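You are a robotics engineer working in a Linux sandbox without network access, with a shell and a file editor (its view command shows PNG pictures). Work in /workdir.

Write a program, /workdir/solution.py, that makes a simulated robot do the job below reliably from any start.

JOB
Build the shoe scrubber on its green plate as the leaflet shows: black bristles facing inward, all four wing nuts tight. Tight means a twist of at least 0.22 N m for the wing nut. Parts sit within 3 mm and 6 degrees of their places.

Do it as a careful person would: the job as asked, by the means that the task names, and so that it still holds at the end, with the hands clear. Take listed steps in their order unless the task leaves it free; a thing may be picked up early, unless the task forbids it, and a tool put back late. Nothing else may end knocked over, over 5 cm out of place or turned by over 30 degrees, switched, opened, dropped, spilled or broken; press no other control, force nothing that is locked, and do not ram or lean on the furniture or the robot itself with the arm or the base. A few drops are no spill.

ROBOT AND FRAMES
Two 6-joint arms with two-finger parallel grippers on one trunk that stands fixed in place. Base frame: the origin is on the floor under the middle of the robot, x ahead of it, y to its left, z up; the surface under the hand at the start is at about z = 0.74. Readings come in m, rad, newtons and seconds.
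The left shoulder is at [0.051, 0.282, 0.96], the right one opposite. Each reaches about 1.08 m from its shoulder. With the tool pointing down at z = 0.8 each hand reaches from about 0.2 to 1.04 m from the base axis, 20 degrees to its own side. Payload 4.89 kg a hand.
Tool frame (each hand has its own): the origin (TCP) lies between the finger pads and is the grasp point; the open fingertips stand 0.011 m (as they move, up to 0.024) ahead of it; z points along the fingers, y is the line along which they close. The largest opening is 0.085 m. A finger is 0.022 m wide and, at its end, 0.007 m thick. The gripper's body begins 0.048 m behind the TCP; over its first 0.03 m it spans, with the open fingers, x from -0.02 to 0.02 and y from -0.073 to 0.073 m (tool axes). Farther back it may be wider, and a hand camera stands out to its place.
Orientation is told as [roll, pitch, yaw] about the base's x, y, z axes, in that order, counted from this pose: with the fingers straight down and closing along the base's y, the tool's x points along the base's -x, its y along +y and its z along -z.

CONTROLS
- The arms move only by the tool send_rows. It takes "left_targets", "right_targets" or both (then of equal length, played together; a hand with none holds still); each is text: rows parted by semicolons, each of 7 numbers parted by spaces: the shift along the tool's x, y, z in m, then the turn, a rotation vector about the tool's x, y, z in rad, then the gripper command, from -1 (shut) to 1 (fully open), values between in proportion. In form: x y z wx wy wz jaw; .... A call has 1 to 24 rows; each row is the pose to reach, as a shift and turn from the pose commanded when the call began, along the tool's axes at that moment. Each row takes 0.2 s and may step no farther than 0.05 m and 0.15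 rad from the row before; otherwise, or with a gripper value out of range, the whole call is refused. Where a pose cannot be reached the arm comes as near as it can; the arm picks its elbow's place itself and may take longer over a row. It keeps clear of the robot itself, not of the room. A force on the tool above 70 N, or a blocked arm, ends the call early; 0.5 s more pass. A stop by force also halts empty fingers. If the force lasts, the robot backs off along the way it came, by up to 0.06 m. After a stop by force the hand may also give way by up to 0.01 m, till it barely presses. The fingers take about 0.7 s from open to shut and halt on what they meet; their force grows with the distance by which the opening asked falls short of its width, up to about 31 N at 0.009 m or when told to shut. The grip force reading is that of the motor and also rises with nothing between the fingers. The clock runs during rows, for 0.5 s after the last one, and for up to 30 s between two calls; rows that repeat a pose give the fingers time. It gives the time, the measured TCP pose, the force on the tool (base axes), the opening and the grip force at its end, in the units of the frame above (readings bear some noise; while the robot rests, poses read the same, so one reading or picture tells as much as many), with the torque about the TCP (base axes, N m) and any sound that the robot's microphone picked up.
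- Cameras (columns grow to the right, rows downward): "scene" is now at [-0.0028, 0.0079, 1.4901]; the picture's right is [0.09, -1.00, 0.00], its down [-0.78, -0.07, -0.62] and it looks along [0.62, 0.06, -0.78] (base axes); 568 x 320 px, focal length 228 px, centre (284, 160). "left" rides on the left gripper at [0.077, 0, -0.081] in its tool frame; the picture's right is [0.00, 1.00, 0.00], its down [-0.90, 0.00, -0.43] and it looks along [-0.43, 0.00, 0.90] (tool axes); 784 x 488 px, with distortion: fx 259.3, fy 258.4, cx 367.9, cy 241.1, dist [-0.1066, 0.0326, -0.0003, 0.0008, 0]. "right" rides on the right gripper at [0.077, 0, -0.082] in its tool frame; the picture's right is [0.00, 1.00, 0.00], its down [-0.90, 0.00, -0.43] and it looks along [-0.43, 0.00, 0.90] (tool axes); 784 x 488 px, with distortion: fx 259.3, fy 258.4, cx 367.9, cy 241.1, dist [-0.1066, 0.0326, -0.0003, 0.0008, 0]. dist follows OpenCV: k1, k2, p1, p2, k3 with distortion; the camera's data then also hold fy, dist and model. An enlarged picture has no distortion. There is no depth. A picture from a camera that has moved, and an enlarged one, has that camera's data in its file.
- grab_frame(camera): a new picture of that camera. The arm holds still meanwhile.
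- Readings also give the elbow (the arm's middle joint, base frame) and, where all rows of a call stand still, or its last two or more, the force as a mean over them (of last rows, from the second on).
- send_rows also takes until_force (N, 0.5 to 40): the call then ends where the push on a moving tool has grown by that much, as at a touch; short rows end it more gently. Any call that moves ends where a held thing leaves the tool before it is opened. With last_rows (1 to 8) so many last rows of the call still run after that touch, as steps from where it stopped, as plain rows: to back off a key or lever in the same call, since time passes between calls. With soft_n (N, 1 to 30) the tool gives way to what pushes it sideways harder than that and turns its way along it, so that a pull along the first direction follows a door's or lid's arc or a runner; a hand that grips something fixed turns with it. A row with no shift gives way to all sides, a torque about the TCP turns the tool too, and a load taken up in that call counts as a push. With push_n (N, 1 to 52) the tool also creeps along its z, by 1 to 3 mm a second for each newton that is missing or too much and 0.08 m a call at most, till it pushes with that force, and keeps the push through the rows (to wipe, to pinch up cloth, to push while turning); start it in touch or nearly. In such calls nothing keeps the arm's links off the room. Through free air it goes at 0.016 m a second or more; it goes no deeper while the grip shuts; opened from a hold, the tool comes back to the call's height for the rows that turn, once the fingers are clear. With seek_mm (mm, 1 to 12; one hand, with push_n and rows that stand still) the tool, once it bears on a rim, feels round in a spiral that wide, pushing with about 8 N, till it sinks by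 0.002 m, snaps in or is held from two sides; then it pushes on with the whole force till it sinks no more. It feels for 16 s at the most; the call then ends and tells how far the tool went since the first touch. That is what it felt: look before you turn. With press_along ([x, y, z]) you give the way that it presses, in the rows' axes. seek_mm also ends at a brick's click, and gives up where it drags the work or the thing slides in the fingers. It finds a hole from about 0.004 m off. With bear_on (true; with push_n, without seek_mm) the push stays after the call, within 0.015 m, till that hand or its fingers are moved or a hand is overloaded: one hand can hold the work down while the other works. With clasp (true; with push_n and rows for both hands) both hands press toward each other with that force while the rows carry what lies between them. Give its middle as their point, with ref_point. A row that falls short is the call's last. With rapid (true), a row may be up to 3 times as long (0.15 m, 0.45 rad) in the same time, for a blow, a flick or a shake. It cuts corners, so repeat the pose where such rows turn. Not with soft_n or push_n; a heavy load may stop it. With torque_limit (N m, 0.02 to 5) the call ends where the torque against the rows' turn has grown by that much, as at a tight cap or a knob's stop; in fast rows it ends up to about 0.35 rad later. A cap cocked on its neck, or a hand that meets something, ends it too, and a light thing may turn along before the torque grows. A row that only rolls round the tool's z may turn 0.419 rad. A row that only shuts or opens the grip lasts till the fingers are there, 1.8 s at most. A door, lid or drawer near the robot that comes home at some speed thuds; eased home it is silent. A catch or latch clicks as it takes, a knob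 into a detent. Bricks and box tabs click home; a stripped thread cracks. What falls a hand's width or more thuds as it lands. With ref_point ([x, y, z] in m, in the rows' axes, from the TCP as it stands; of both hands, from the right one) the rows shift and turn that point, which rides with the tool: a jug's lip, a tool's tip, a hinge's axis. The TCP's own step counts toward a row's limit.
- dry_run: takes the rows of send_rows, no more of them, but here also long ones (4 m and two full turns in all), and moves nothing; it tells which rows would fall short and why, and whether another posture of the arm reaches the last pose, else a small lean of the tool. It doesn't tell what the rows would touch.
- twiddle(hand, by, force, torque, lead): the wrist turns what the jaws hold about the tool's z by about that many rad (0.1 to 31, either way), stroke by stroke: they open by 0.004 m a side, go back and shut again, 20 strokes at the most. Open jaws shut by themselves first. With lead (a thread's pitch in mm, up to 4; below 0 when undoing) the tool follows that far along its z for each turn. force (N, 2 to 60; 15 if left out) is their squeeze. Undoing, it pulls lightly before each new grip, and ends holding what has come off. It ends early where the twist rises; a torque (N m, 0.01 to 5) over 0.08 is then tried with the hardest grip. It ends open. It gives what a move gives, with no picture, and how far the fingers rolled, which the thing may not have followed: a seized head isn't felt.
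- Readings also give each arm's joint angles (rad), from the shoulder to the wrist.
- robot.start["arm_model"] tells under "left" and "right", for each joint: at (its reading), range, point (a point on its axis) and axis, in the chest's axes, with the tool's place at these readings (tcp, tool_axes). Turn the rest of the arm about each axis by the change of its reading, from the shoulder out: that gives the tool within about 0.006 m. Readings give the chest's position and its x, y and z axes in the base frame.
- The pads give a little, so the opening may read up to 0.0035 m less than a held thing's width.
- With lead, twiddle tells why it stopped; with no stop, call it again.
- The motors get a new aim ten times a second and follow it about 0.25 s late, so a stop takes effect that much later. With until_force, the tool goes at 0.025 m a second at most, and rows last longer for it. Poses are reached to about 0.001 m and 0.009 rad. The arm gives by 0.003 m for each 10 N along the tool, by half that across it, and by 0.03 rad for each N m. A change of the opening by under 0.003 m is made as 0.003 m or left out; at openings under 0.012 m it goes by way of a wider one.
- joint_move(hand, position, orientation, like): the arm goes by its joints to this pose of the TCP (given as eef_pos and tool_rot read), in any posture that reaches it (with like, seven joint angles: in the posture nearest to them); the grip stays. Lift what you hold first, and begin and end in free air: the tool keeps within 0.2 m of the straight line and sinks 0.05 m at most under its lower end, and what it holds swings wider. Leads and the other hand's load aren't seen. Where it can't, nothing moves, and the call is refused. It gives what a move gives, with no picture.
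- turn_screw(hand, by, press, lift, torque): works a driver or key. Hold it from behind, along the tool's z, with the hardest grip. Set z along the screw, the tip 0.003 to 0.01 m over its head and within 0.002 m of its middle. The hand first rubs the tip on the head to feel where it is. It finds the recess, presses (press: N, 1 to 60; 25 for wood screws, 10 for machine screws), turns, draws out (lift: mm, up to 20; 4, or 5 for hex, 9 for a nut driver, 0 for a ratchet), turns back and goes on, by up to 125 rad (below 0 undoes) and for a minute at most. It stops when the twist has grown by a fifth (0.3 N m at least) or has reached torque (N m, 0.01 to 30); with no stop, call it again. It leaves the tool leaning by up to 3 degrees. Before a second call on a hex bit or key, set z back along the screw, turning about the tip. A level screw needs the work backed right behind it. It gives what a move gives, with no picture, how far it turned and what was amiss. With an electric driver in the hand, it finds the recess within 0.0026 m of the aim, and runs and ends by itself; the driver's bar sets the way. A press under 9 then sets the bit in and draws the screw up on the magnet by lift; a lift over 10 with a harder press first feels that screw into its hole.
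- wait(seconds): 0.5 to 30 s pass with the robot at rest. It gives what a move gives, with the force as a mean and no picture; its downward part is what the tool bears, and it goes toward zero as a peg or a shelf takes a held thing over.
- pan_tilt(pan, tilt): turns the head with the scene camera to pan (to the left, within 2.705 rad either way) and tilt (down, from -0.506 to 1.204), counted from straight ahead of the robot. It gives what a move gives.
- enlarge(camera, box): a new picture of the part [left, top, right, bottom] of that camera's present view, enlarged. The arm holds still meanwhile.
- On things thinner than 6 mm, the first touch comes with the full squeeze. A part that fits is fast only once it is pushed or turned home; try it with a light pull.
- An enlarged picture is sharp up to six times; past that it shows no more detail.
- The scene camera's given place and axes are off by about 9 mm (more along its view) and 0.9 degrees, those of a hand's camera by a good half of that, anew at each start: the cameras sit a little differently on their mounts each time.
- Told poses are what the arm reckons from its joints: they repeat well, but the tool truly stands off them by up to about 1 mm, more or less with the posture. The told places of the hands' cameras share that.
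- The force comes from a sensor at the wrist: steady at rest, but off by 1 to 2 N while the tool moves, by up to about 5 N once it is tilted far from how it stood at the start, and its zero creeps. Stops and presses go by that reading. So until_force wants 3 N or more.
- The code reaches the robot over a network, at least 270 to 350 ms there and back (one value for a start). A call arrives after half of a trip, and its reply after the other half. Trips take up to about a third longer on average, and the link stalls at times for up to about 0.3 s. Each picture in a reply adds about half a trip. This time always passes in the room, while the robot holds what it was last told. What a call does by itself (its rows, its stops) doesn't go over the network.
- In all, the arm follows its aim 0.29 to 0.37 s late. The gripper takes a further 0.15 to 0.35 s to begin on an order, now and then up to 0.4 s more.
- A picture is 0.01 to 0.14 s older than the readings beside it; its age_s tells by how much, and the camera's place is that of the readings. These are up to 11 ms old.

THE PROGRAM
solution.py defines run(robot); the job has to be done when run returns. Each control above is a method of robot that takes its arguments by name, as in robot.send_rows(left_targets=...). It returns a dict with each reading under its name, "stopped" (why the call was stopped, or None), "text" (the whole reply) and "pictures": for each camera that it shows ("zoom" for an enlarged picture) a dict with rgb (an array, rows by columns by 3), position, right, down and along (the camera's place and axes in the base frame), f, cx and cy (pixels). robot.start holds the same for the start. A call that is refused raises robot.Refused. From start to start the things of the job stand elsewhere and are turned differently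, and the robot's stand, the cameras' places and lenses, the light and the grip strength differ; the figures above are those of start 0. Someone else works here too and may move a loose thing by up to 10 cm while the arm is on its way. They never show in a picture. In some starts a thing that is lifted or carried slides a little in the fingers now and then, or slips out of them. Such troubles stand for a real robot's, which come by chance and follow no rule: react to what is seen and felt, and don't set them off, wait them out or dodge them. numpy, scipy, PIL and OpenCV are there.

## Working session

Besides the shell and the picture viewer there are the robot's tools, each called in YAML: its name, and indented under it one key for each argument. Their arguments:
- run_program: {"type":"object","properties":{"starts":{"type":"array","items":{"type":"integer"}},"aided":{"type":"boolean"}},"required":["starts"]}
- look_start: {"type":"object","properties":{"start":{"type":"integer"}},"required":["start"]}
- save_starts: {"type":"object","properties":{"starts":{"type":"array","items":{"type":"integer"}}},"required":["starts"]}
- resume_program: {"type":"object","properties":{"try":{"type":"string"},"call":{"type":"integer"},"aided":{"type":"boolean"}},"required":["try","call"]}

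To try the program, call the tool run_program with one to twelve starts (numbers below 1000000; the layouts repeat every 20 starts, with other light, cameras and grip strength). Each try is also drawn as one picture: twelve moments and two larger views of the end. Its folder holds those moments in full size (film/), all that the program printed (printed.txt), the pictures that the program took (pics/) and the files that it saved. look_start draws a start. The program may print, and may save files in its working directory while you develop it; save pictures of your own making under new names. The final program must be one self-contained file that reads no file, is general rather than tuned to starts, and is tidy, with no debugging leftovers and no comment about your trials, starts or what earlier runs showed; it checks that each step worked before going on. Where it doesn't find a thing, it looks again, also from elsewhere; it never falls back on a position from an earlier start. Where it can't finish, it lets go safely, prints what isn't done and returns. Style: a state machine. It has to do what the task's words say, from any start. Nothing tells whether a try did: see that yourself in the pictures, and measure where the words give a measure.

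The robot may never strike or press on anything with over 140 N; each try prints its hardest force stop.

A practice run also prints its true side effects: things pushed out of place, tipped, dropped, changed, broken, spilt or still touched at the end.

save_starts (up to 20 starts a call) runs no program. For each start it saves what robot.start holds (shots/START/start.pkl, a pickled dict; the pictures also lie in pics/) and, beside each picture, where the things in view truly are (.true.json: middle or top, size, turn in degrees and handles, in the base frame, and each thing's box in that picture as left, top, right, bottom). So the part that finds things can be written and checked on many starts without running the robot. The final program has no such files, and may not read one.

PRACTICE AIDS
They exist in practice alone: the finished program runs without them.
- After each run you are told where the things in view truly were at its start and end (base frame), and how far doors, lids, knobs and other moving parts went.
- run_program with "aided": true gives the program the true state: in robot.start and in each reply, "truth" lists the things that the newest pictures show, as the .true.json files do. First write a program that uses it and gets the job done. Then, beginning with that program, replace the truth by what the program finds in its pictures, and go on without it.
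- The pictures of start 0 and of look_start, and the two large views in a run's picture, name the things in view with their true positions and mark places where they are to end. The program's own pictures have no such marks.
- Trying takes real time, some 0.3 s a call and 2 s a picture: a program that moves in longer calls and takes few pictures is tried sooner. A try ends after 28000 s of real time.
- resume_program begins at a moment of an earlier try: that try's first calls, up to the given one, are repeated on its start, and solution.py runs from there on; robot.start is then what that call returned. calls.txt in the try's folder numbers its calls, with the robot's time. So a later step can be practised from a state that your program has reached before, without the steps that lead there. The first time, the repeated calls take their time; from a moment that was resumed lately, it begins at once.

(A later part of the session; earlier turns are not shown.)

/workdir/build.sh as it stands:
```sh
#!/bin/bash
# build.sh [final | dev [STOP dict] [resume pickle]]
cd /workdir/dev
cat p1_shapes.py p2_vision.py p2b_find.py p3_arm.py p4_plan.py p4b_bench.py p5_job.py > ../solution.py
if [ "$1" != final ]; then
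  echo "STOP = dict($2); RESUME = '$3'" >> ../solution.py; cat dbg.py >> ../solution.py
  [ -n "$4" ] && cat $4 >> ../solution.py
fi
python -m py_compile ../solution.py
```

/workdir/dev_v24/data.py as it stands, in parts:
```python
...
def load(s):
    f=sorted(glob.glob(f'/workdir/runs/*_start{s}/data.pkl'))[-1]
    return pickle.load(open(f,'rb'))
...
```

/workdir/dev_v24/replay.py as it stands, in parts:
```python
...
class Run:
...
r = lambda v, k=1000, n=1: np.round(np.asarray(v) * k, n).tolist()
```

run_program:
  starts: [111,112,113,114,115,116,117,118,119]
  aided: false

```text
start 111: the program ran to its end; ended at 2017 s after 825 calls; force stops 0; side effects: none; picture: runs/028_start111/film.png
truly, at the start (base frame, m): green scrubber plate middle [0.757, -0.008, 0.789], turned -179.0 degrees; red bottom brush middle [0.801, 0.156, 0.769], turned -100.0 degrees; red bottom brush middle [0.771, 0.237, 0.769], turned -91.0 degrees; red bottom brush middle [0.773, 0.301, 0.769], turned -91.0 degrees; scraper bar middle [0.844, 0.392, 0.766], turned -162.0 degrees; black side brush middle [0.772, -0.179, 0.764], turned -90.0 degrees; scraper bar middle [0.8, -0.357, 0.766], turned 161.0 degrees; black side brush middle [0.772, -0.269, 0.764], turned -90.0 degrees; spacer sleeve middle [0.618, 0.37, 0.764], turned 179.0 degrees; spacer sleeve middle [0.504, 0.198, 0.755], turned -57.0 degrees; spacer sleeve middle [0.585, 0.221, 0.749], turned 93.0 degrees; spacer sleeve middle [0.496, 0.26, 0.755], turned 92.0 degrees; wing nut middle [0.562, -0.253, 0.748], turned -87.0 degrees; wing nut middle [0.62, -0.189, 0.757], turned 18.0 degrees; wing nut middle [0.606, -0.43, 0.748], turned -90.0 degrees; wing nut middle [0.572, -0.374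, 0.748], turned 66.0 degrees
truly, at the end (base frame, m): green scrubber plate middle [0.757, -0.008, 0.789], turned -179.0 degrees; red bottom brush middle [0.757, -0.009, 0.77], turned -179.0 degrees; red bottom brush middle [0.807, -0.008, 0.77], turned -179.0 degrees; red bottom brush middle [0.707, -0.01, 0.77], turned -179.0 degrees; scraper bar middle [0.755, 0.074, 0.775], turned -179.0 degrees; black side brush middle [0.836, -0.007, 0.807], turned -179.0 degrees; scraper bar middle [0.759, -0.092, 0.775], turned -179.0 degrees; black side brush middle [0.677, -0.01, 0.807], turned 1.0 degrees; spacer sleeve middle [0.663, 0.073, 0.777], turned 146.0 degrees; spacer sleeve middle [0.848, 0.077, 0.777], turned -55.0 degrees; spacer sleeve middle [0.852, -0.09, 0.777], turned 99.0 degrees; spacer sleeve middle [0.666, -0.094, 0.777], turned 62.0 degrees; wing nut middle [0.666, -0.093, 0.833], turned -98.0 degrees; wing nut middle [0.848, 0.077, 0.833], turned 141.0 degrees; wing nut middle [0.852, -0.089, 0.833], turned -6.0 degrees; wing nut middle [0.662, 0.073, 0.833], turned 142.0 degrees
insert: stopped in row 10 (left hand): the held thing left the tool; the commanded pose is now the measured one
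red brush built in
red brush built in
red brush built in
scraper bar built in
scraper bar built in
sleeve built in
sleeve built in
sleeve built in
sleeve built in
side brush built in
side brush built in
wing nut built in
wing nut built in
wing nut built in
wing nut built in
The shoe scrubber is built.

start 112: the program ran to its end; ended at 2028 s after 835 calls; force stops 0; side effects: none; picture: runs/028_start112/film.png
truly, at the start (base frame, m): green scrubber plate middle [0.687, 0.051, 0.789], turned -91.0 degrees; red bottom brush middle [0.724, 0.233, 0.769], turned -89.0 degrees; red bottom brush middle [0.723, 0.297, 0.769], turned -89.0 degrees; red bottom brush middle [0.722, 0.361, 0.769], turned -89.0 degrees; scraper bar middle [0.607, 0.493, 0.746], turned -178.0 degrees; black side brush middle [0.722, -0.13, 0.764], turned -90.0 degrees; scraper bar middle [0.766, -0.317, 0.766], turned 163.0 degrees; black side brush middle [0.722, -0.22, 0.764], turned -90.0 degrees; spacer sleeve middle [0.396, 0.23, 0.755], turned 65.0 degrees; spacer sleeve middle [0.579, 0.386, 0.764], turned -43.0 degrees; spacer sleeve middle [0.576, 0.337, 0.764], turned 98.0 degrees; spacer sleeve middle [0.476, 0.375, 0.755], turned 166.0 degrees; wing nut middle [0.534, -0.117, 0.747], turned -43.0 degrees; wing nut middle [0.49, -0.178, 0.748], turned -30.0 degrees; wing nut middle [0.564, -0.21, 0.757], turned 107.0 degrees; wing nut middle [0.564, -0.374, 0.748], turned 53.0 degrees
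truly, at the end (base frame, m): green scrubber plate middle [0.687, 0.051, 0.789], turned -91.0 degrees; red bottom brush middle [0.687, 0.001, 0.77], turned -91.0 degrees; red bottom brush middle [0.687, 0.051, 0.77], turned -91.0 degrees; red bottom brush middle [0.688, 0.101, 0.77], turned -90.0 degrees; scraper bar middle [0.77, 0.049, 0.775], turned 89.0 degrees; black side brush middle [0.687, -0.028, 0.807], turned 89.0 degrees; scraper bar middle [0.604, 0.052, 0.775], turned -91.0 degrees; black side brush middle [0.687, 0.131, 0.807], turned -91.0 degrees; spacer sleeve middle [0.769, -0.043, 0.777], turned 48.0 degrees; spacer sleeve middle [0.771, 0.143, 0.777], turned -85.0 degrees; spacer sleeve middle [0.604, 0.145, 0.777], turned 54.0 degrees; spacer sleeve middle [0.603, -0.041, 0.777], turned 129.0 degrees; wing nut middle [0.771, 0.143, 0.833], turned -44.0 degrees; wing nut middle [0.605, 0.145, 0.833], turned -40.0 degrees; wing nut middle [0.769, -0.043, 0.833], turned 49.0 degrees; wing nut middle [0.603, -0.041, 0.833], turned 8.0 degrees
red brush built in
pick: the red brush has moved
red brush built in
red brush built in
scraper bar built in
scraper bar built in
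sleeve built in
sleeve built in
sleeve built in
sleeve built in
side brush built in
side brush built in
wing nut built in
wing nut built in
wing nut built in
wing nut built in
The shoe scrubber is built.

start 113: the program ran to its end; ended at 2148 s after 862 calls; force stops 0; side effects: none; picture: runs/028_start113/film.png
truly, at the start (base frame, m): green scrubber plate middle [0.702, 0.144, 0.789], turned -89.0 degrees; red bottom brush middle [0.756, 0.312, 0.769], turned -85.0 degrees; red bottom brush middle [0.722, 0.396, 0.769], turned -90.0 degrees; red bottom brush middle [0.722, 0.46, 0.769], turned -90.0 degrees; scraper bar middle [0.816, 0.544, 0.766], turned -9.0 degrees; black side brush middle [0.722, -0.03, 0.764], turned -90.0 degrees; scraper bar middle [0.645, -0.21, 0.766], turned 170.0 degrees; black side brush middle [0.722, -0.12, 0.764], turned -90.0 degrees; spacer sleeve middle [0.492, 0.496, 0.755], turned 176.0 degrees; spacer sleeve middle [0.456, 0.456, 0.755], turned -171.0 degrees; spacer sleeve middle [0.525, 0.41, 0.749], turned -76.0 degrees; spacer sleeve middle [0.58, 0.44, 0.764], turned 6.0 degrees; wing nut middle [0.486, 0.005, 0.748], turned -178.0 degrees; wing nut middle [0.521, -0.119, 0.748], turned -64.0 degrees; wing nut middle [0.578, -0.069, 0.757], turned 94.0 degrees; wing nut middle [0.575, -0.266, 0.748], turned 169.0 degrees
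truly, at the end (base frame, m): green scrubber plate middle [0.702, 0.144, 0.789], turned -89.0 degrees; red bottom brush middle [0.704, 0.094, 0.77], turned -89.0 degrees; red bottom brush middle [0.702, 0.144, 0.77], turned -89.0 degrees; red bottom brush middle [0.702, 0.194, 0.77], turned -89.0 degrees; scraper bar middle [0.62, 0.143, 0.775], turned -89.0 degrees; black side brush middle [0.701, 0.224, 0.807], turned -89.0 degrees; scraper bar middle [0.785, 0.145, 0.775], turned 91.0 degrees; black side brush middle [0.704, 0.065, 0.807], turned 91.0 degrees; spacer sleeve middle [0.783, 0.238, 0.777], turned 147.0 degrees; spacer sleeve middle [0.618, 0.236, 0.777], turned 160.0 degrees; spacer sleeve middle [0.787, 0.053, 0.777], turned -126.0 degrees; spacer sleeve middle [0.621, 0.049, 0.777], turned -52.0 degrees; wing nut middle [0.621, 0.05, 0.833], turned 127.0 degrees; wing nut middle [0.618, 0.236, 0.833], turned 50.0 degrees; wing nut middle [0.787, 0.053, 0.833], turned -101.0 degrees; wing nut middle [0.784, 0.239, 0.833], turned 152.0 degrees
red brush built in
red brush built in
red brush built in
scraper bar built in
scraper bar built in
sleeve built in
sleeve built in
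sleeve built in
sleeve built in
side brush built in
side brush built in
wing nut built in
wing nut built in
wing nut built in
inspect: the wing nut is not where it was
inspect: the wing nut is not where it was
wing nut built in
The shoe scrubber is built.

start 114: the program ran to its end; ended at 1795 s after 759 calls; force stops 0; side effects: none; picture: runs/028_start114/film.png
truly, at the start (base frame, m): green scrubber plate middle [0.588, -0.001, 0.789], turned -92.0 degrees; red bottom brush middle [0.622, 0.182, 0.769], turned -90.0 degrees; red bottom brush middle [0.622, 0.246, 0.769], turned -90.0 degrees; red bottom brush middle [0.622, 0.31, 0.769], turned -90.0 degrees; scraper bar middle [0.562, 0.386, 0.766], turned -1.0 degrees; black side brush middle [0.622, -0.18, 0.764], turned -90.0 degrees; scraper bar middle [0.648, -0.385, 0.766], turned -16.0 degrees; black side brush middle [0.622, -0.27, 0.764], turned -90.0 degrees; spacer sleeve middle [0.494, 0.325, 0.764], turned 27.0 degrees; spacer sleeve middle [0.309, 0.181, 0.755], turned 21.0 degrees; spacer sleeve middle [0.367, 0.195, 0.755], turned -140.0 degrees; spacer sleeve middle [0.471, 0.263, 0.764], turned 40.0 degrees; wing nut middle [0.486, -0.227, 0.757], turned -28.0 degrees; wing nut middle [0.48, -0.417, 0.748], turned -4.0 degrees; wing nut middle [0.394, -0.214, 0.748], turned 68.0 degrees; wing nut middle [0.422, -0.302, 0.748], turned -156.0 degrees
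truly, at the end (base frame, m): green scrubber plate middle [0.588, -0.001, 0.789], turned -92.0 degrees; red bottom brush middle [0.586, -0.051, 0.77], turned -92.0 degrees; red bottom brush middle [0.589, 0.05, 0.77], turned -92.0 degrees; red bottom brush middle [0.587, 0.0, 0.77], turned -92.0 degrees; scraper bar middle [0.505, 0.002, 0.775], turned -92.0 degrees; black side brush middle [0.59, 0.079, 0.807], turned -92.0 degrees; scraper bar middle [0.671, -0.003, 0.775], turned 88.0 degrees; black side brush middle [0.586, -0.08, 0.807], turned 88.0 degrees; spacer sleeve middle [0.674, 0.089, 0.777], turned -3.0 degrees; spacer sleeve middle [0.502, -0.091, 0.777], turned -156.0 degrees; spacer sleeve middle [0.508, 0.095, 0.777], turned 54.0 degrees; wing nut middle [0.668, -0.096, 0.833], turned 167.0 degrees; wing nut middle [0.508, 0.095, 0.833], turned -130.0 degrees; wing nut middle [0.674, 0.09, 0.833], turned 50.0 degrees; wing nut middle [0.502, -0.091, 0.833], turned 179.0 degrees
red brush built in
red brush built in
red brush built in
scraper bar built in
scraper bar built in
sleeve built in
sleeve built in
sleeve built in
sleeve built in
side brush built in
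side brush built in
wing nut built in
wing nut built in
wing nut built in
wing nut built in
The shoe scrubber is built.

start 115: the program ran to its end; ended at 2210 s after 909 calls; force stops 0; side effects: none; picture: runs/028_start115/film.png
truly, at the start (base frame, m): green scrubber plate middle [0.661, 0.002, 0.789], turned -86.0 degrees; red bottom brush middle [0.724, 0.186, 0.769], turned -91.0 degrees; red bottom brush middle [0.725, 0.25, 0.769], turned -91.0 degrees; red bottom brush middle [0.726, 0.314, 0.769], turned -91.0 degrees; scraper bar middle [0.598, 0.417, 0.765], turned -155.0 degrees; black side brush middle [0.722, -0.18, 0.764], turned -90.0 degrees; scraper bar middle [0.72, -0.37, 0.766], turned 0.0 degrees; black side brush middle [0.741, -0.286, 0.764], turned 86.0 degrees; spacer sleeve middle [0.445, 0.213, 0.755], turned -69.0 degrees; spacer sleeve middle [0.598, 0.328, 0.764], turned 115.0 degrees; spacer sleeve middle [0.512, 0.209, 0.755], turned 129.0 degrees; spacer sleeve middle [0.543, 0.321, 0.755], turned 172.0 degrees; wing nut middle [0.505, -0.301, 0.748], turned 114.0 degrees; wing nut middle [0.487, -0.146, 0.748], turned -104.0 degrees; wing nut middle [0.546, -0.193, 0.748], turned 37.0 degrees; wing nut middle [0.571, -0.288, 0.757], turned -170.0 degrees
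truly, at the end (base frame, m): green scrubber plate middle [0.661, 0.002, 0.789], turned -86.0 degrees; red bottom brush middle [0.661, 0.002, 0.77], turned -86.0 degrees; red bottom brush middle [0.665, -0.048, 0.77], turned -86.0 degrees; red bottom brush middle [0.658, 0.052, 0.77], turned -86.0 degrees; scraper bar middle [0.744, 0.008, 0.775], turned 94.0 degrees; black side brush middle [0.656, 0.081, 0.807], turned -86.0 degrees; scraper bar middle [0.579, -0.004, 0.775], turned 94.0 degrees; black side brush middle [0.667, -0.078, 0.807], turned 94.0 degrees; spacer sleeve middle [0.751, -0.085, 0.777], turned -81.0 degrees; spacer sleeve middle [0.737, 0.101, 0.777], turned 92.0 degrees; spacer sleeve middle [0.572, 0.088, 0.777], turned 131.0 degrees; spacer sleeve middle [0.586, -0.097, 0.777], turned 129.0 degrees; wing nut middle [0.572, 0.089, 0.833], turned -95.0 degrees; wing nut middle [0.585, -0.097, 0.833], turned -6.0 degrees; wing nut middle [0.751, -0.085, 0.833], turned 95.0 degrees; wing nut middle [0.738, 0.101, 0.833], turned -38.0 degrees
pick: the red brush has moved
red brush built in
red brush built in
red brush built in
scraper bar built in
scraper bar built in
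sleeve built in
sleeve built in
sleeve built in
sleeve built in
side brush built in
side brush built in
wing nut built in
insert: stopped in row 6 (right hand): the held thing left the tool; the commanded pose is now the measured one
insert: stopped in row 5 (right hand): the held thing left the tool; the commanded pose is now the measured one
wing nut built in
wing nut built in
inspect: the wing nut is not where it was
wing nut built in
The shoe scrubber is built.

start 116: the program ran to its end; ended at 1976 s after 814 calls; force stops 0; side effects: none; picture: runs/028_start116/film.png
truly, at the start (base frame, m): green scrubber plate middle [0.602, 0.054, 0.789], turned -93.0 degrees; red bottom brush middle [0.628, 0.238, 0.769], turned -89.0 degrees; red bottom brush middle [0.626, 0.302, 0.769], turned -89.0 degrees; red bottom brush middle [0.624, 0.366, 0.769], turned -89.0 degrees; scraper bar middle [0.676, 0.446, 0.766], turned 8.0 degrees; black side brush middle [0.622, -0.129, 0.764], turned -90.0 degrees; scraper bar middle [0.62, -0.32, 0.766], turned 0.0 degrees; black side brush middle [0.697, -0.23, 0.764], turned -101.0 degrees; spacer sleeve middle [0.464, 0.401, 0.764], turned 152.0 degrees; spacer sleeve middle [0.281, 0.261, 0.755], turned 12.0 degrees; spacer sleeve middle [0.435, 0.336, 0.749], turned 100.0 degrees; spacer sleeve middle [0.41, 0.251, 0.755], turned 152.0 degrees; wing nut middle [0.386, -0.236, 0.748], turned -13.0 degrees; wing nut middle [0.389, -0.32, 0.748], turned 69.0 degrees; wing nut middle [0.431, -0.344, 0.748], turned -88.0 degrees; wing nut middle [0.47, -0.151, 0.757], turned -85.0 degrees
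truly, at the end (base frame, m): green scrubber plate middle [0.601, 0.054, 0.789], turned -93.0 degrees; red bottom brush middle [0.6, 0.004, 0.77], turned -93.0 degrees; red bottom brush middle [0.602, 0.054, 0.77], turned -93.0 degrees; red bottom brush middle [0.604, 0.103, 0.77], turned -93.0 degrees; scraper bar middle [0.684, 0.05, 0.775], turned -92.0 degrees; black side brush middle [0.598, -0.026, 0.807], turned 87.0 degrees; scraper bar middle [0.518, 0.058, 0.775], turned 87.0 degrees; black side brush middle [0.606, 0.134, 0.807], turned -93.0 degrees; spacer sleeve middle [0.689, 0.143, 0.777], turned 119.0 degrees; spacer sleeve middle [0.515, -0.035, 0.777], turned -21.0 degrees; spacer sleeve middle [0.681, -0.043, 0.777], turned 65.0 degrees; spacer sleeve middle [0.523, 0.15, 0.777], turned 135.0 degrees; wing nut middle [0.514, -0.035, 0.833], turned -134.0 degrees; wing nut middle [0.68, -0.043, 0.833], turned 0.0 degrees; wing nut middle [0.523, 0.15, 0.833], turned 139.0 degrees; wing nut middle [0.689, 0.143, 0.833], turned -43.0 degrees
red brush built in
red brush built in
red brush built in
scraper bar built in
scraper bar built in
sleeve built in
sleeve built in
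sleeve built in
sleeve built in
side brush built in
side brush built in
wing nut built in
wing nut built in
wing nut built in
wing nut built in
The shoe scrubber is built.

start 117: the program ran to its end; ended at 1981 s after 809 calls; force stops 0; side effects: none; picture: runs/028_start117/film.png
truly, at the start (base frame, m): green scrubber plate middle [0.622, 0.155, 0.789], turned -90.0 degrees; red bottom brush middle [0.672, 0.332, 0.769], turned -90.0 degrees; red bottom brush middle [0.672, 0.396, 0.769], turned -90.0 degrees; red bottom brush middle [0.701, 0.486, 0.769], turned 88.0 degrees; scraper bar middle [0.668, 0.549, 0.766], turned -175.0 degrees; black side brush middle [0.672, -0.03, 0.764], turned -90.0 degrees; scraper bar middle [0.753, -0.243, 0.766], turned 38.0 degrees; black side brush middle [0.672, -0.12, 0.764], turned -90.0 degrees; spacer sleeve middle [0.422, 0.494, 0.755], turned 61.0 degrees; spacer sleeve middle [0.404, 0.397, 0.755], turned -112.0 degrees; spacer sleeve middle [0.449, 0.403, 0.755], turned -104.0 degrees; spacer sleeve middle [0.451, 0.452, 0.755], turned 105.0 degrees; wing nut middle [0.484, -0.145, 0.748], turned 76.0 degrees; wing nut middle [0.469, -0.03, 0.748], turned 163.0 degrees; wing nut middle [0.536, -0.098, 0.757], turned -177.0 degrees; wing nut middle [0.442, -0.076, 0.748], turned 43.0 degrees
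truly, at the end (base frame, m): green scrubber plate middle [0.622, 0.155, 0.789], turned -90.0 degrees; red bottom brush middle [0.622, 0.205, 0.77], turned -90.0 degrees; red bottom brush middle [0.622, 0.105, 0.77], turned -90.0 degrees; red bottom brush middle [0.622, 0.155, 0.77], turned 90.0 degrees; scraper bar middle [0.705, 0.155, 0.775], turned 90.0 degrees; black side brush middle [0.622, 0.235, 0.807], turned -90.0 degrees; scraper bar middle [0.539, 0.155, 0.775], turned 90.0 degrees; black side brush middle [0.621, 0.076, 0.807], turned 90.0 degrees; spacer sleeve middle [0.539, 0.062, 0.777], turned -4.0 degrees; spacer sleeve middle [0.539, 0.248, 0.777], turned -127.0 degrees; spacer sleeve middle [0.705, 0.248, 0.777], turned -151.0 degrees; spacer sleeve middle [0.704, 0.062, 0.777], turned 91.0 degrees; wing nut middle [0.705, 0.062, 0.833], turned 81.0 degrees; wing nut middle [0.705, 0.248, 0.833], turned 46.0 degrees; wing nut middle [0.539, 0.248, 0.833], turned 84.0 degrees; wing nut middle [0.539, 0.062, 0.833], turned -100.0 degrees
red brush built in
red brush built in
pick: the red brush has moved
red brush built in
scraper bar built in
scraper bar built in
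sleeve built in
sleeve built in
sleeve built in
sleeve built in
side brush built in
side brush built in
wing nut built in
wing nut built in
wing nut built in
wing nut built in
The shoe scrubber is built.

start 118: the program ran to its end; ended at 1901 s after 792 calls; force stops 0; side effects: none; picture: runs/028_start118/film.png
truly, at the start (base frame, m): green scrubber plate middle [0.607, -0.046, 0.789], turned 165.0 degrees; red bottom brush middle [0.622, 0.132, 0.769], turned -90.0 degrees; red bottom brush middle [0.622, 0.196, 0.769], turned -90.0 degrees; red bottom brush middle [0.622, 0.26, 0.769], turned -90.0 degrees; scraper bar middle [0.62, 0.33, 0.766], turned 0.0 degrees; black side brush middle [0.622, -0.229, 0.764], turned -90.0 degrees; scraper bar middle [0.62, -0.42, 0.766], turned 0.0 degrees; black side brush middle [0.665, -0.335, 0.764], turned 88.0 degrees; spacer sleeve middle [0.48, 0.323, 0.764], turned -90.0 degrees; spacer sleeve middle [0.402, 0.132, 0.755], turned 150.0 degrees; spacer sleeve middle [0.474, 0.157, 0.764], turned -178.0 degrees; spacer sleeve middle [0.406, 0.183, 0.755], turned 7.0 degrees; wing nut middle [0.467, -0.404, 0.757], turned -106.0 degrees; wing nut middle [0.421, -0.459, 0.748], turned -11.0 degrees; wing nut middle [0.48, -0.351, 0.76], turned 0.0 degrees; wing nut middle [0.44, -0.293, 0.748], turned -118.0 degrees
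truly, at the end (base frame, m): green scrubber plate middle [0.607, -0.046, 0.789], turned 165.0 degrees; red bottom brush middle [0.559, -0.034, 0.77], turned 165.0 degrees; red bottom brush middle [0.607, -0.046, 0.77], turned 165.0 degrees; red bottom brush middle [0.655, -0.059, 0.77], turned 165.0 degrees; scraper bar middle [0.627, 0.035, 0.775], turned -14.0 degrees; black side brush middle [0.531, -0.025, 0.807], turned -15.0 degrees; scraper bar middle [0.586, -0.126, 0.775], turned -15.0 degrees; black side brush middle [0.685, -0.065, 0.807], turned 165.0 degrees; spacer sleeve middle [0.497, -0.103, 0.777], turned -134.0 degrees; spacer sleeve middle [0.718, 0.011, 0.777], turned -179.0 degrees; spacer sleeve middle [0.538, 0.057, 0.777], turned -178.0 degrees; spacer sleeve middle [0.676, -0.15, 0.777], turned -22.0 degrees; wing nut middle [0.538, 0.058, 0.833], turned 124.0 degrees; wing nut middle [0.496, -0.103, 0.833], turned -10.0 degrees; wing nut middle [0.676, -0.15, 0.833], turned -10.0 degrees; wing nut middle [0.718, 0.011, 0.833], turned -42.0 degrees
red brush built in
red brush built in
red brush built in
scraper bar built in
scraper bar built in
sleeve built in
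sleeve built in
sleeve built in
sleeve built in
side brush built in
side brush built in
wing nut built in
wing nut built in
wing nut built in
wing nut built in
The shoe scrubber is built.

start 119: the program ran to its end; ended at 3174 s after 1375 calls; force stops 0; side effects: none; picture: runs/028_start119/film.png
truly, at the start (base frame, m): green scrubber plate middle [0.615, 0.111, 0.789], turned -173.0 degrees; red bottom brush middle [0.722, 0.281, 0.769], turned -90.0 degrees; red bottom brush middle [0.722, 0.345, 0.769], turned -90.0 degrees; red bottom brush middle [0.723, 0.409, 0.769], turned -90.0 degrees; scraper bar middle [0.561, 0.541, 0.746], turned -177.0 degrees; black side brush middle [0.724, -0.075, 0.764], turned -90.0 degrees; scraper bar middle [0.804, -0.265, 0.766], turned 170.0 degrees; black side brush middle [0.724, -0.165, 0.764], turned -90.0 degrees; spacer sleeve middle [0.485, 0.297, 0.755], turned 48.0 degrees; spacer sleeve middle [0.467, 0.342, 0.755], turned 35.0 degrees; spacer sleeve middle [0.558, 0.329, 0.764], turned 56.0 degrees; spacer sleeve middle [0.411, 0.362, 0.755], turned -105.0 degrees; wing nut middle [0.506, -0.125, 0.748], turned -175.0 degrees; wing nut middle [0.518, -0.068, 0.748], turned 96.0 degrees; wing nut middle [0.585, -0.148, 0.757], turned 171.0 degrees; wing nut middle [0.569, -0.052, 0.757], turned -165.0 degrees
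truly, at the end (base frame, m): green scrubber plate middle [0.615, 0.111, 0.789], turned -173.0 degrees; red bottom brush middle [0.565, 0.104, 0.77], turned -173.0 degrees; red bottom brush middle [0.664, 0.117, 0.77], turned -173.0 degrees; red bottom brush middle [0.615, 0.111, 0.77], turned 7.0 degrees; scraper bar middle [0.605, 0.193, 0.775], turned 7.0 degrees; black side brush middle [0.694, 0.121, 0.807], turned -173.0 degrees; scraper bar middle [0.626, 0.029, 0.775], turned -173.0 degrees; black side brush middle [0.537, 0.101, 0.807], turned 7.0 degrees; spacer sleeve middle [0.534, 0.017, 0.777], turned 54.0 degrees; spacer sleeve middle [0.718, 0.04, 0.777], turned -2.0 degrees; spacer sleeve middle [0.697, 0.205, 0.777], turned 48.0 degrees; spacer sleeve middle [0.513, 0.181, 0.777], turned -126.0 degrees; wing nut middle [0.533, 0.017, 0.833], turned -47.0 degrees; wing nut middle [0.718, 0.04, 0.833], turned 127.0 degrees; wing nut middle [0.697, 0.205, 0.833], turned -30.0 degrees; wing nut middle [0.569, -0.052, 0.757], turned -174.0 degrees
pick: the red brush has moved
red brush built in
red brush built in
red brush built in
scraper bar built in
scraper bar built in
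sleeve built in
sleeve built in
sleeve built in
sleeve built in
side brush built in
side brush built in
wing nut built in
wing nut built in
wing nut built in
pick: the jaws did not shut on the wing nut as they should
choose: no wing nut is in sight
choose: no wing nut is in sight
choose: no wing nut is in sight
choose: no wing nut is in sight
choose: no wing nut is in sight
inspect: the wing nut is not where it was
choose: no wing nut is in sight
choose: no wing nut is in sight
choose: no wing nut is in sight
choose: no wing nut is in sight
choose: no wing nut is in sight
choose: no wing nut is in sight
choose: no wing nut is in sight
choose: no wing nut is in sight
choose: no wing nut is in sight
choose: no wing nut is in sight
choose: no wing nut is in sight
choose: no wing nut is in sight
choose: no wing nut is in sight
choose: no wing nut is in sight
choose: no wing nut is in sight
inspect: the wing nut is not where it was
choose: no wing nut is in sight
choose: no wing nut is in sight
choose: no wing nut is in sight
choose: no wing nut is in sight
choose: no wing nut is in sight
choose: no wing nut is in sight
Not done: wing nut
```

View /workdir/runs/028_start119/film.png

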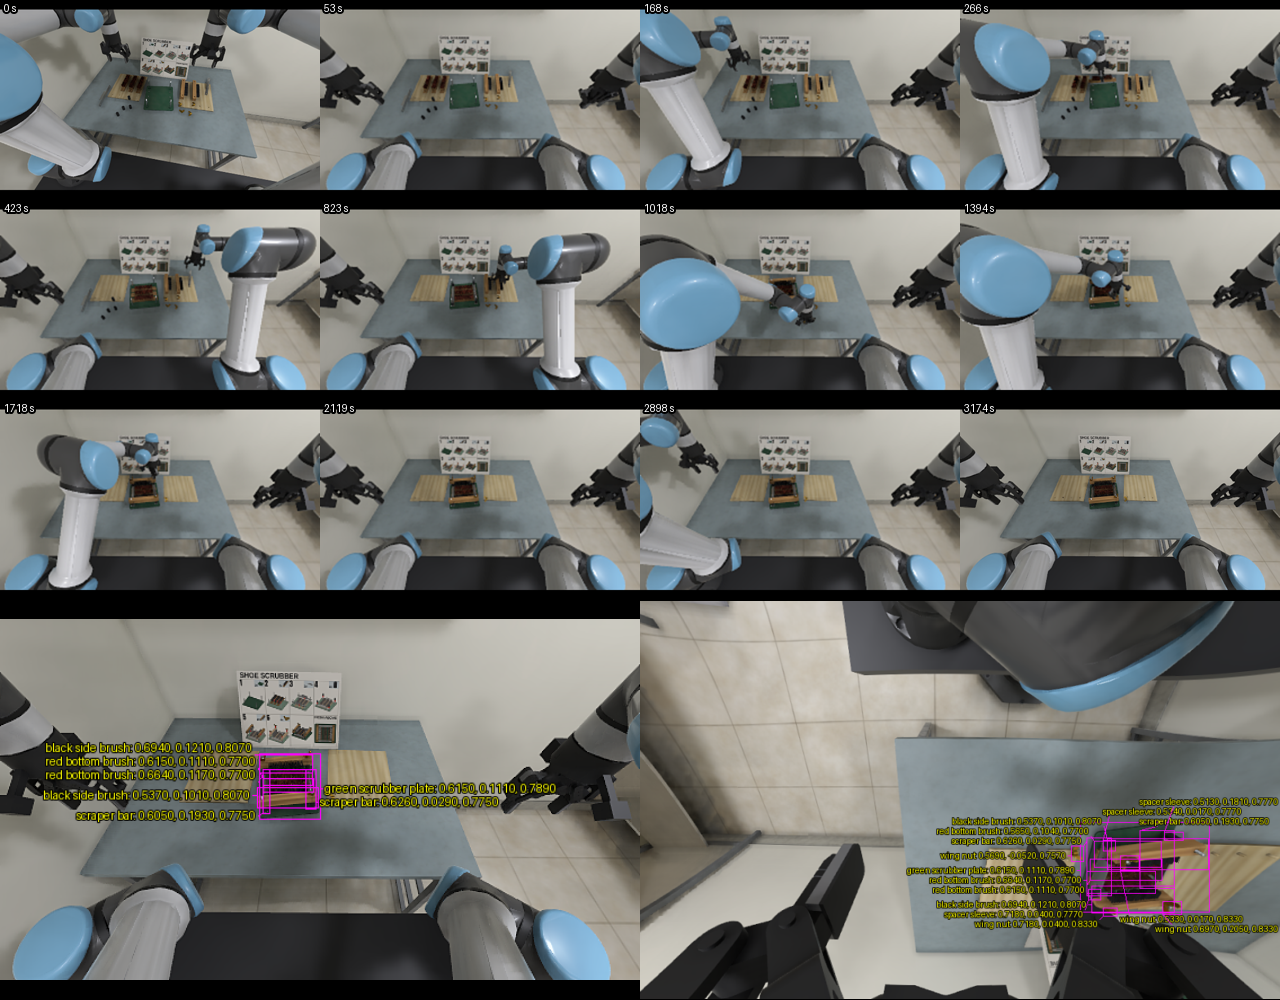

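View /workdir/runs/028_start114/film.png

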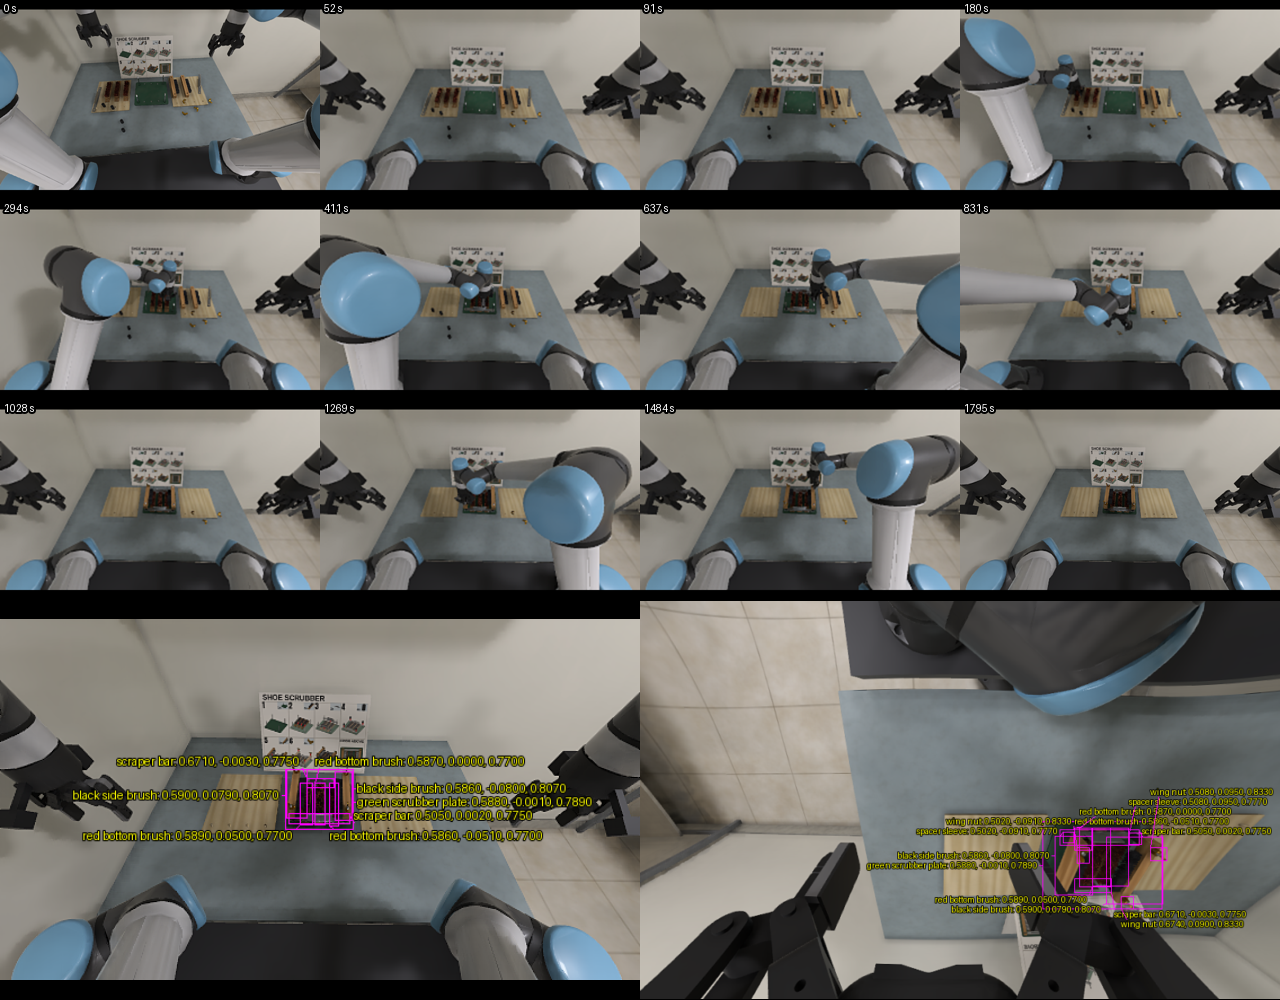

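```bash
cd /workdir/runs/028_start119; wc -l calls.txt; sed -n 755,850p calls.txt | cut -c1-170
```

```text
1375 calls.txt
755 1878.3 s enlarge
756 1881.4 s send_rows
757 1881.7 s enlarge
758 1884.9 s send_rows
759 1885.2 s enlarge
760 1889.0 s send_rows
761 1890.1 s send_rows
762 1891.7 s send_rows
763 1894.1 s send_rows
764 1895.3 s send_rows
765 1898.5 s send_rows
766 1901.7 s send_rows
767 1902.1 s enlarge
768 1905.2 s send_rows
769 1905.6 s enlarge
770 1908.6 s send_rows
771 1909.0 s enlarge
772 1912.2 s send_rows
773 1912.5 s enlarge
774 1915.5 s send_rows
775 1919.9 s send_rows
776 1920.2 s enlarge
777 1923.2 s send_rows
778 1923.6 s enlarge
779 1926.6 s send_rows
780 1927.0 s enlarge
781 1930.3 s send_rows
782 1930.6 s enlarge
783 1935.3 s send_rows
784 1936.5 s send_rows
785 1938.3 s send_rows
786 1940.5 s send_rows
787 1941.7 s send_rows
788 1945.0 s send_rows
789 1947.8 s send_rows
790 1948.2 s enlarge
791 1951.4 s send_rows
792 1951.8 s enlarge
793 1954.7 s send_rows
794 1955.1 s enlarge
795 1958.3 s send_rows
796 1958.6 s enlarge
797 1961.6 s send_rows
798 1965.4 s send_rows
799 1965.7 s enlarge
800 1968.9 s send_rows
801 1969.2 s enlarge
802 1972.2 s send_rows
803 1972.6 s enlarge
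804 1975.8 s send_rows
805 1976.2 s enlarge
806 1981.5 s send_rows
807 1982.6 s send_rows
808 1984.3 s send_rows
809 1986.7 s send_rows
810 1987.9 s send_rows
811 1990.9 s send_rows
812 1994.5 s send_rows
813 1994.8 s enlarge
814 1997.8 s send_rows
815 1998.2 s enlarge
816 2001.2 s send_rows
817 2001.5 s enlarge
818 2004.5 s send_rows
819 2004.8 s enlarge
820 2008.2 s send_rows
821 2012.8 s send_rows
822 2013.2 s enlarge
823 2016.0 s send_rows
824 2016.3 s enlarge
825 2019.6 s send_rows
826 2020.0 s enlarge
827 2022.9 s send_rows
828 2023.3 s enlarge
829 2028.1 s send_rows
830 2029.3 s send_rows
831 2030.8 s send_rows
832 2033.2 s send_rows
833 2034.5 s send_rows
834 2038.2 s send_rows
835 2041.2 s send_rows
836 2041.6 s enlarge
837 2044.7 s send_rows
838 2045.1 s enlarge
839 2048.1 s send_rows
840 2048.4 s enlarge
841 2051.6 s send_rows
842 2052.0 s enlarge
843 2055.4 s send_rows
844 2059.2 s send_rows
845 2059.6 s enlarge
846 2062.8 s send_rows
847 2063.2 s enlarge
848 2066.2 s send_rows
849 2066.6 s enlarge
850 2069.8 s send_rows
```

```bash
cd /workdir/dev; cat > t39.py <<'EOF'
from replay import *
R=Run('028_start119')
ns=sorted(R.pics)
for n in ns:
    if 660<n<790:
        p=json.load(open(R.pics[n][:-3]+'json'))
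        print(n, os.path.basename(R.pics[n]), r(p['position'],1000,0), r(p['along'],1,2), round(p['f']))
EOF
python t39.py; cat mont.py
```

```text
694 755_zoom.png [661.0, -19.0, 1028.0] [0.31, 0.31, -0.9] 1449
699 760_zoom.png [516.0, -2.0, 932.0] [0.3, -0.31, -0.9] 1218
702 763_zoom.png [516.0, -107.0, 932.0] [0.3, 0.31, -0.9] 1193
707 768_zoom.png [567.0, -62.0, 934.0] [-0.08, 0.32, -0.94] 1486
720 781_zoom.png [495.0, 192.0, 1138.0] [0.43, -0.0, -0.9] 488
722 784_zoom.png [706.0, 191.0, 1126.0] [0.56, -0.0, -0.83] 494
724 786_zoom.png [707.0, 432.0, 1128.0] [0.55, 0.0, -0.83] 499
726 788_zoom.png [495.0, 431.0, 1138.0] [0.43, -0.0, -0.9] 488
730 792_zoom.png [492.0, 31.0, 1136.0] [0.43, -0.0, -0.9] 455
732 794_zoom.png [647.0, 30.0, 1105.0] [0.68, 0.0, -0.74] 451
734 796_zoom.png [703.0, -210.0, 1125.0] [0.56, 0.0, -0.83] 464
736 798_zoom.png [492.0, -209.0, 1137.0] [0.43, -0.0, -0.9] 460
744 806_zoom.png [455.0, 332.0, 1139.0] [0.43, -0.0, -0.9] 491
746 808_zoom.png [725.0, 332.0, 1139.0] [0.43, 0.0, -0.9] 488
748 810_zoom.png [724.0, 572.0, 1138.0] [0.43, 0.0, -0.9] 488
750 812_zoom.png [454.0, 572.0, 1139.0] [0.43, -0.0, -0.9] 490
753 815_zoom.png [452.0, -109.0, 1136.0] [0.43, -0.0, -0.9] 455
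755 817_zoom.png [722.0, -110.0, 1137.0] [0.43, -0.0, -0.9] 461
757 819_zoom.png [722.0, -350.0, 1138.0] [0.43, -0.0, -0.9] 462
759 821_zoom.png [452.0, -350.0, 1137.0] [0.43, -0.0, -0.9] 462
767 829_zoom.png [435.0, 232.0, 1139.0] [0.43, -0.0, -0.9] 489
769 831_zoom.png [705.0, 233.0, 1139.0] [0.43, -0.0, -0.9] 488
771 834_zoom.png [704.0, 472.0, 1139.0] [0.43, 0.0, -0.9] 491
773 836_zoom.png [434.0, 470.0, 1138.0] [0.43, 0.0, -0.9] 488
776 839_zoom.png [433.0, -9.0, 1136.0] [0.43, -0.01, -0.9] 453
778 841_zoom.png [644.0, -10.0, 1126.0] [0.56, -0.0, -0.83] 460
780 843_zoom.png [702.0, -250.0, 1138.0] [0.43, -0.0, -0.9] 462
782 845_zoom.png [432.0, -249.0, 1136.0] [0.43, -0.0, -0.9] 456
import sys
from PIL import Image, ImageDraw
def mont(files,cols=2,scale=1.0,out='/workdir/pics/a.png',rot=False):
    ims=[Image.open(f).convert('RGB') for f in files]
    if rot: ims=[m.rotate(180) for m in ims]
    w=int(max(m.width for m in ims)*scale); h=int(max(m.height for m in ims)*scale)
    W=Image.new('RGB',(w*cols,h*((len(ims)+cols-1)//cols)))
    for i,m in enumerate(ims):
        m=m.resize((int(m.width*scale),int(m.height*scale)),Image.LANCZOS)
        ImageDraw.Draw(m).text((3,3),files[i].split('/')[-1],fill=(255,255,0))
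        W.paste(m,((i%cols)*w,(i//cols)*h))
    W.save(out)
if __name__=='__main__':
    mont(sys.argv[3:],int(sys.argv[1]),float(sys.argv[2]))
```

```bash
cd /workdir/runs/028_start119/pics; python /workdir/dev/mont.py 2 1.0 760_zoom.png 763_zoom.png 768_zoom.png 792_zoom.png 815_zoom.png 839_zoom.png
```

```text
(no output)
```

View /workdir/pics/a.png

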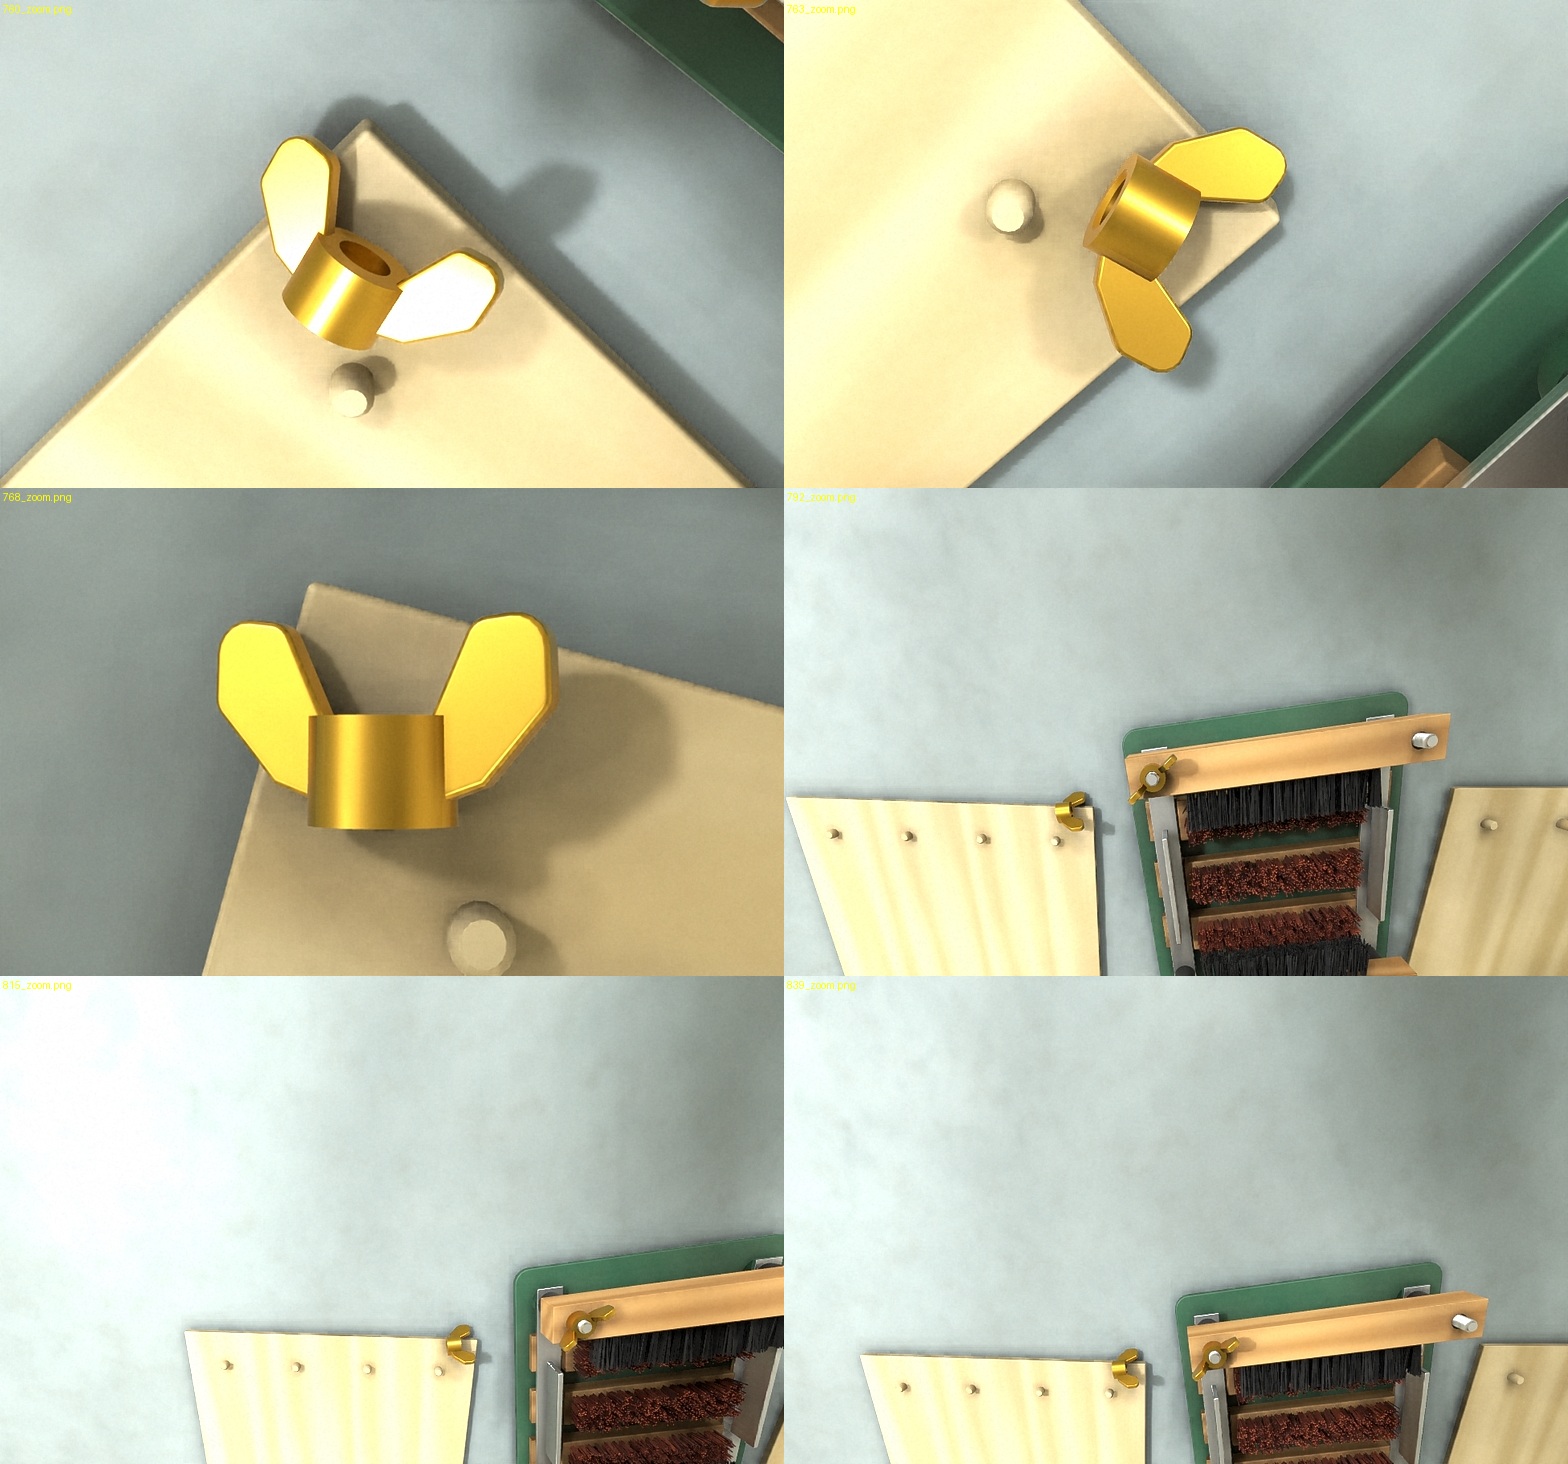

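```bash
cd /workdir; ./build.sh dev "recover=4"
```

```text
(no output)
```

run_program:
  starts: [119]
  aided: true

```text
start 119: the program ran to its end; ended at 2258 s after 911 calls; force stops 0; side effects: none; picture: runs/029_start119/film.png
truly, at the start (base frame, m): green scrubber plate middle [0.615, 0.111, 0.789], turned -173.0 degrees; red bottom brush middle [0.722, 0.281, 0.769], turned -90.0 degrees; red bottom brush middle [0.722, 0.345, 0.769], turned -90.0 degrees; red bottom brush middle [0.723, 0.409, 0.769], turned -90.0 degrees; scraper bar middle [0.561, 0.541, 0.746], turned -177.0 degrees; black side brush middle [0.724, -0.075, 0.764], turned -90.0 degrees; scraper bar middle [0.804, -0.265, 0.766], turned 170.0 degrees; black side brush middle [0.724, -0.165, 0.764], turned -90.0 degrees; spacer sleeve middle [0.485, 0.297, 0.755], turned 48.0 degrees; spacer sleeve middle [0.467, 0.342, 0.755], turned 35.0 degrees; spacer sleeve middle [0.558, 0.329, 0.764], turned 56.0 degrees; spacer sleeve middle [0.411, 0.362, 0.755], turned -105.0 degrees; wing nut middle [0.506, -0.125, 0.748], turned -175.0 degrees; wing nut middle [0.518, -0.068, 0.748], turned 96.0 degrees; wing nut middle [0.585, -0.148, 0.757], turned 171.0 degrees; wing nut middle [0.569, -0.052, 0.757], turned -165.0 degrees
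truly, at the end (base frame, m): green scrubber plate middle [0.615, 0.111, 0.789], turned -173.0 degrees; red bottom brush middle [0.564, 0.105, 0.77], turned -173.0 degrees; red bottom brush middle [0.664, 0.117, 0.77], turned -173.0 degrees; red bottom brush middle [0.614, 0.111, 0.77], turned -173.0 degrees; scraper bar middle [0.605, 0.194, 0.775], turned 7.0 degrees; black side brush middle [0.693, 0.121, 0.807], turned -173.0 degrees; scraper bar middle [0.625, 0.028, 0.775], turned -173.0 degrees; black side brush middle [0.535, 0.101, 0.807], turned 7.0 degrees; spacer sleeve middle [0.533, 0.017, 0.777], turned 42.0 degrees; spacer sleeve middle [0.717, 0.04, 0.777], turned -3.0 degrees; spacer sleeve middle [0.697, 0.205, 0.777], turned 49.0 degrees; spacer sleeve middle [0.512, 0.182, 0.777], turned -123.0 degrees; wing nut middle [0.512, 0.182, 0.833], turned 146.0 degrees; wing nut middle [0.697, 0.205, 0.833], turned 140.0 degrees; wing nut middle [0.533, 0.017, 0.833], turned 14.0 degrees; wing nut middle [0.717, 0.04, 0.833], turned 134.0 degrees
red brush built in
red brush built in
red brush built in
scraper bar built in
scraper bar built in
sleeve built in
sleeve built in
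sleeve built in
sleeve built in
side brush built in
side brush built in
inspect: the wing nut is not where it was
tighten: the jaws have lost the wing nut
wing nut built in
wing nut built in
wing nut built in
wing nut built in
The shoe scrubber is built.
```

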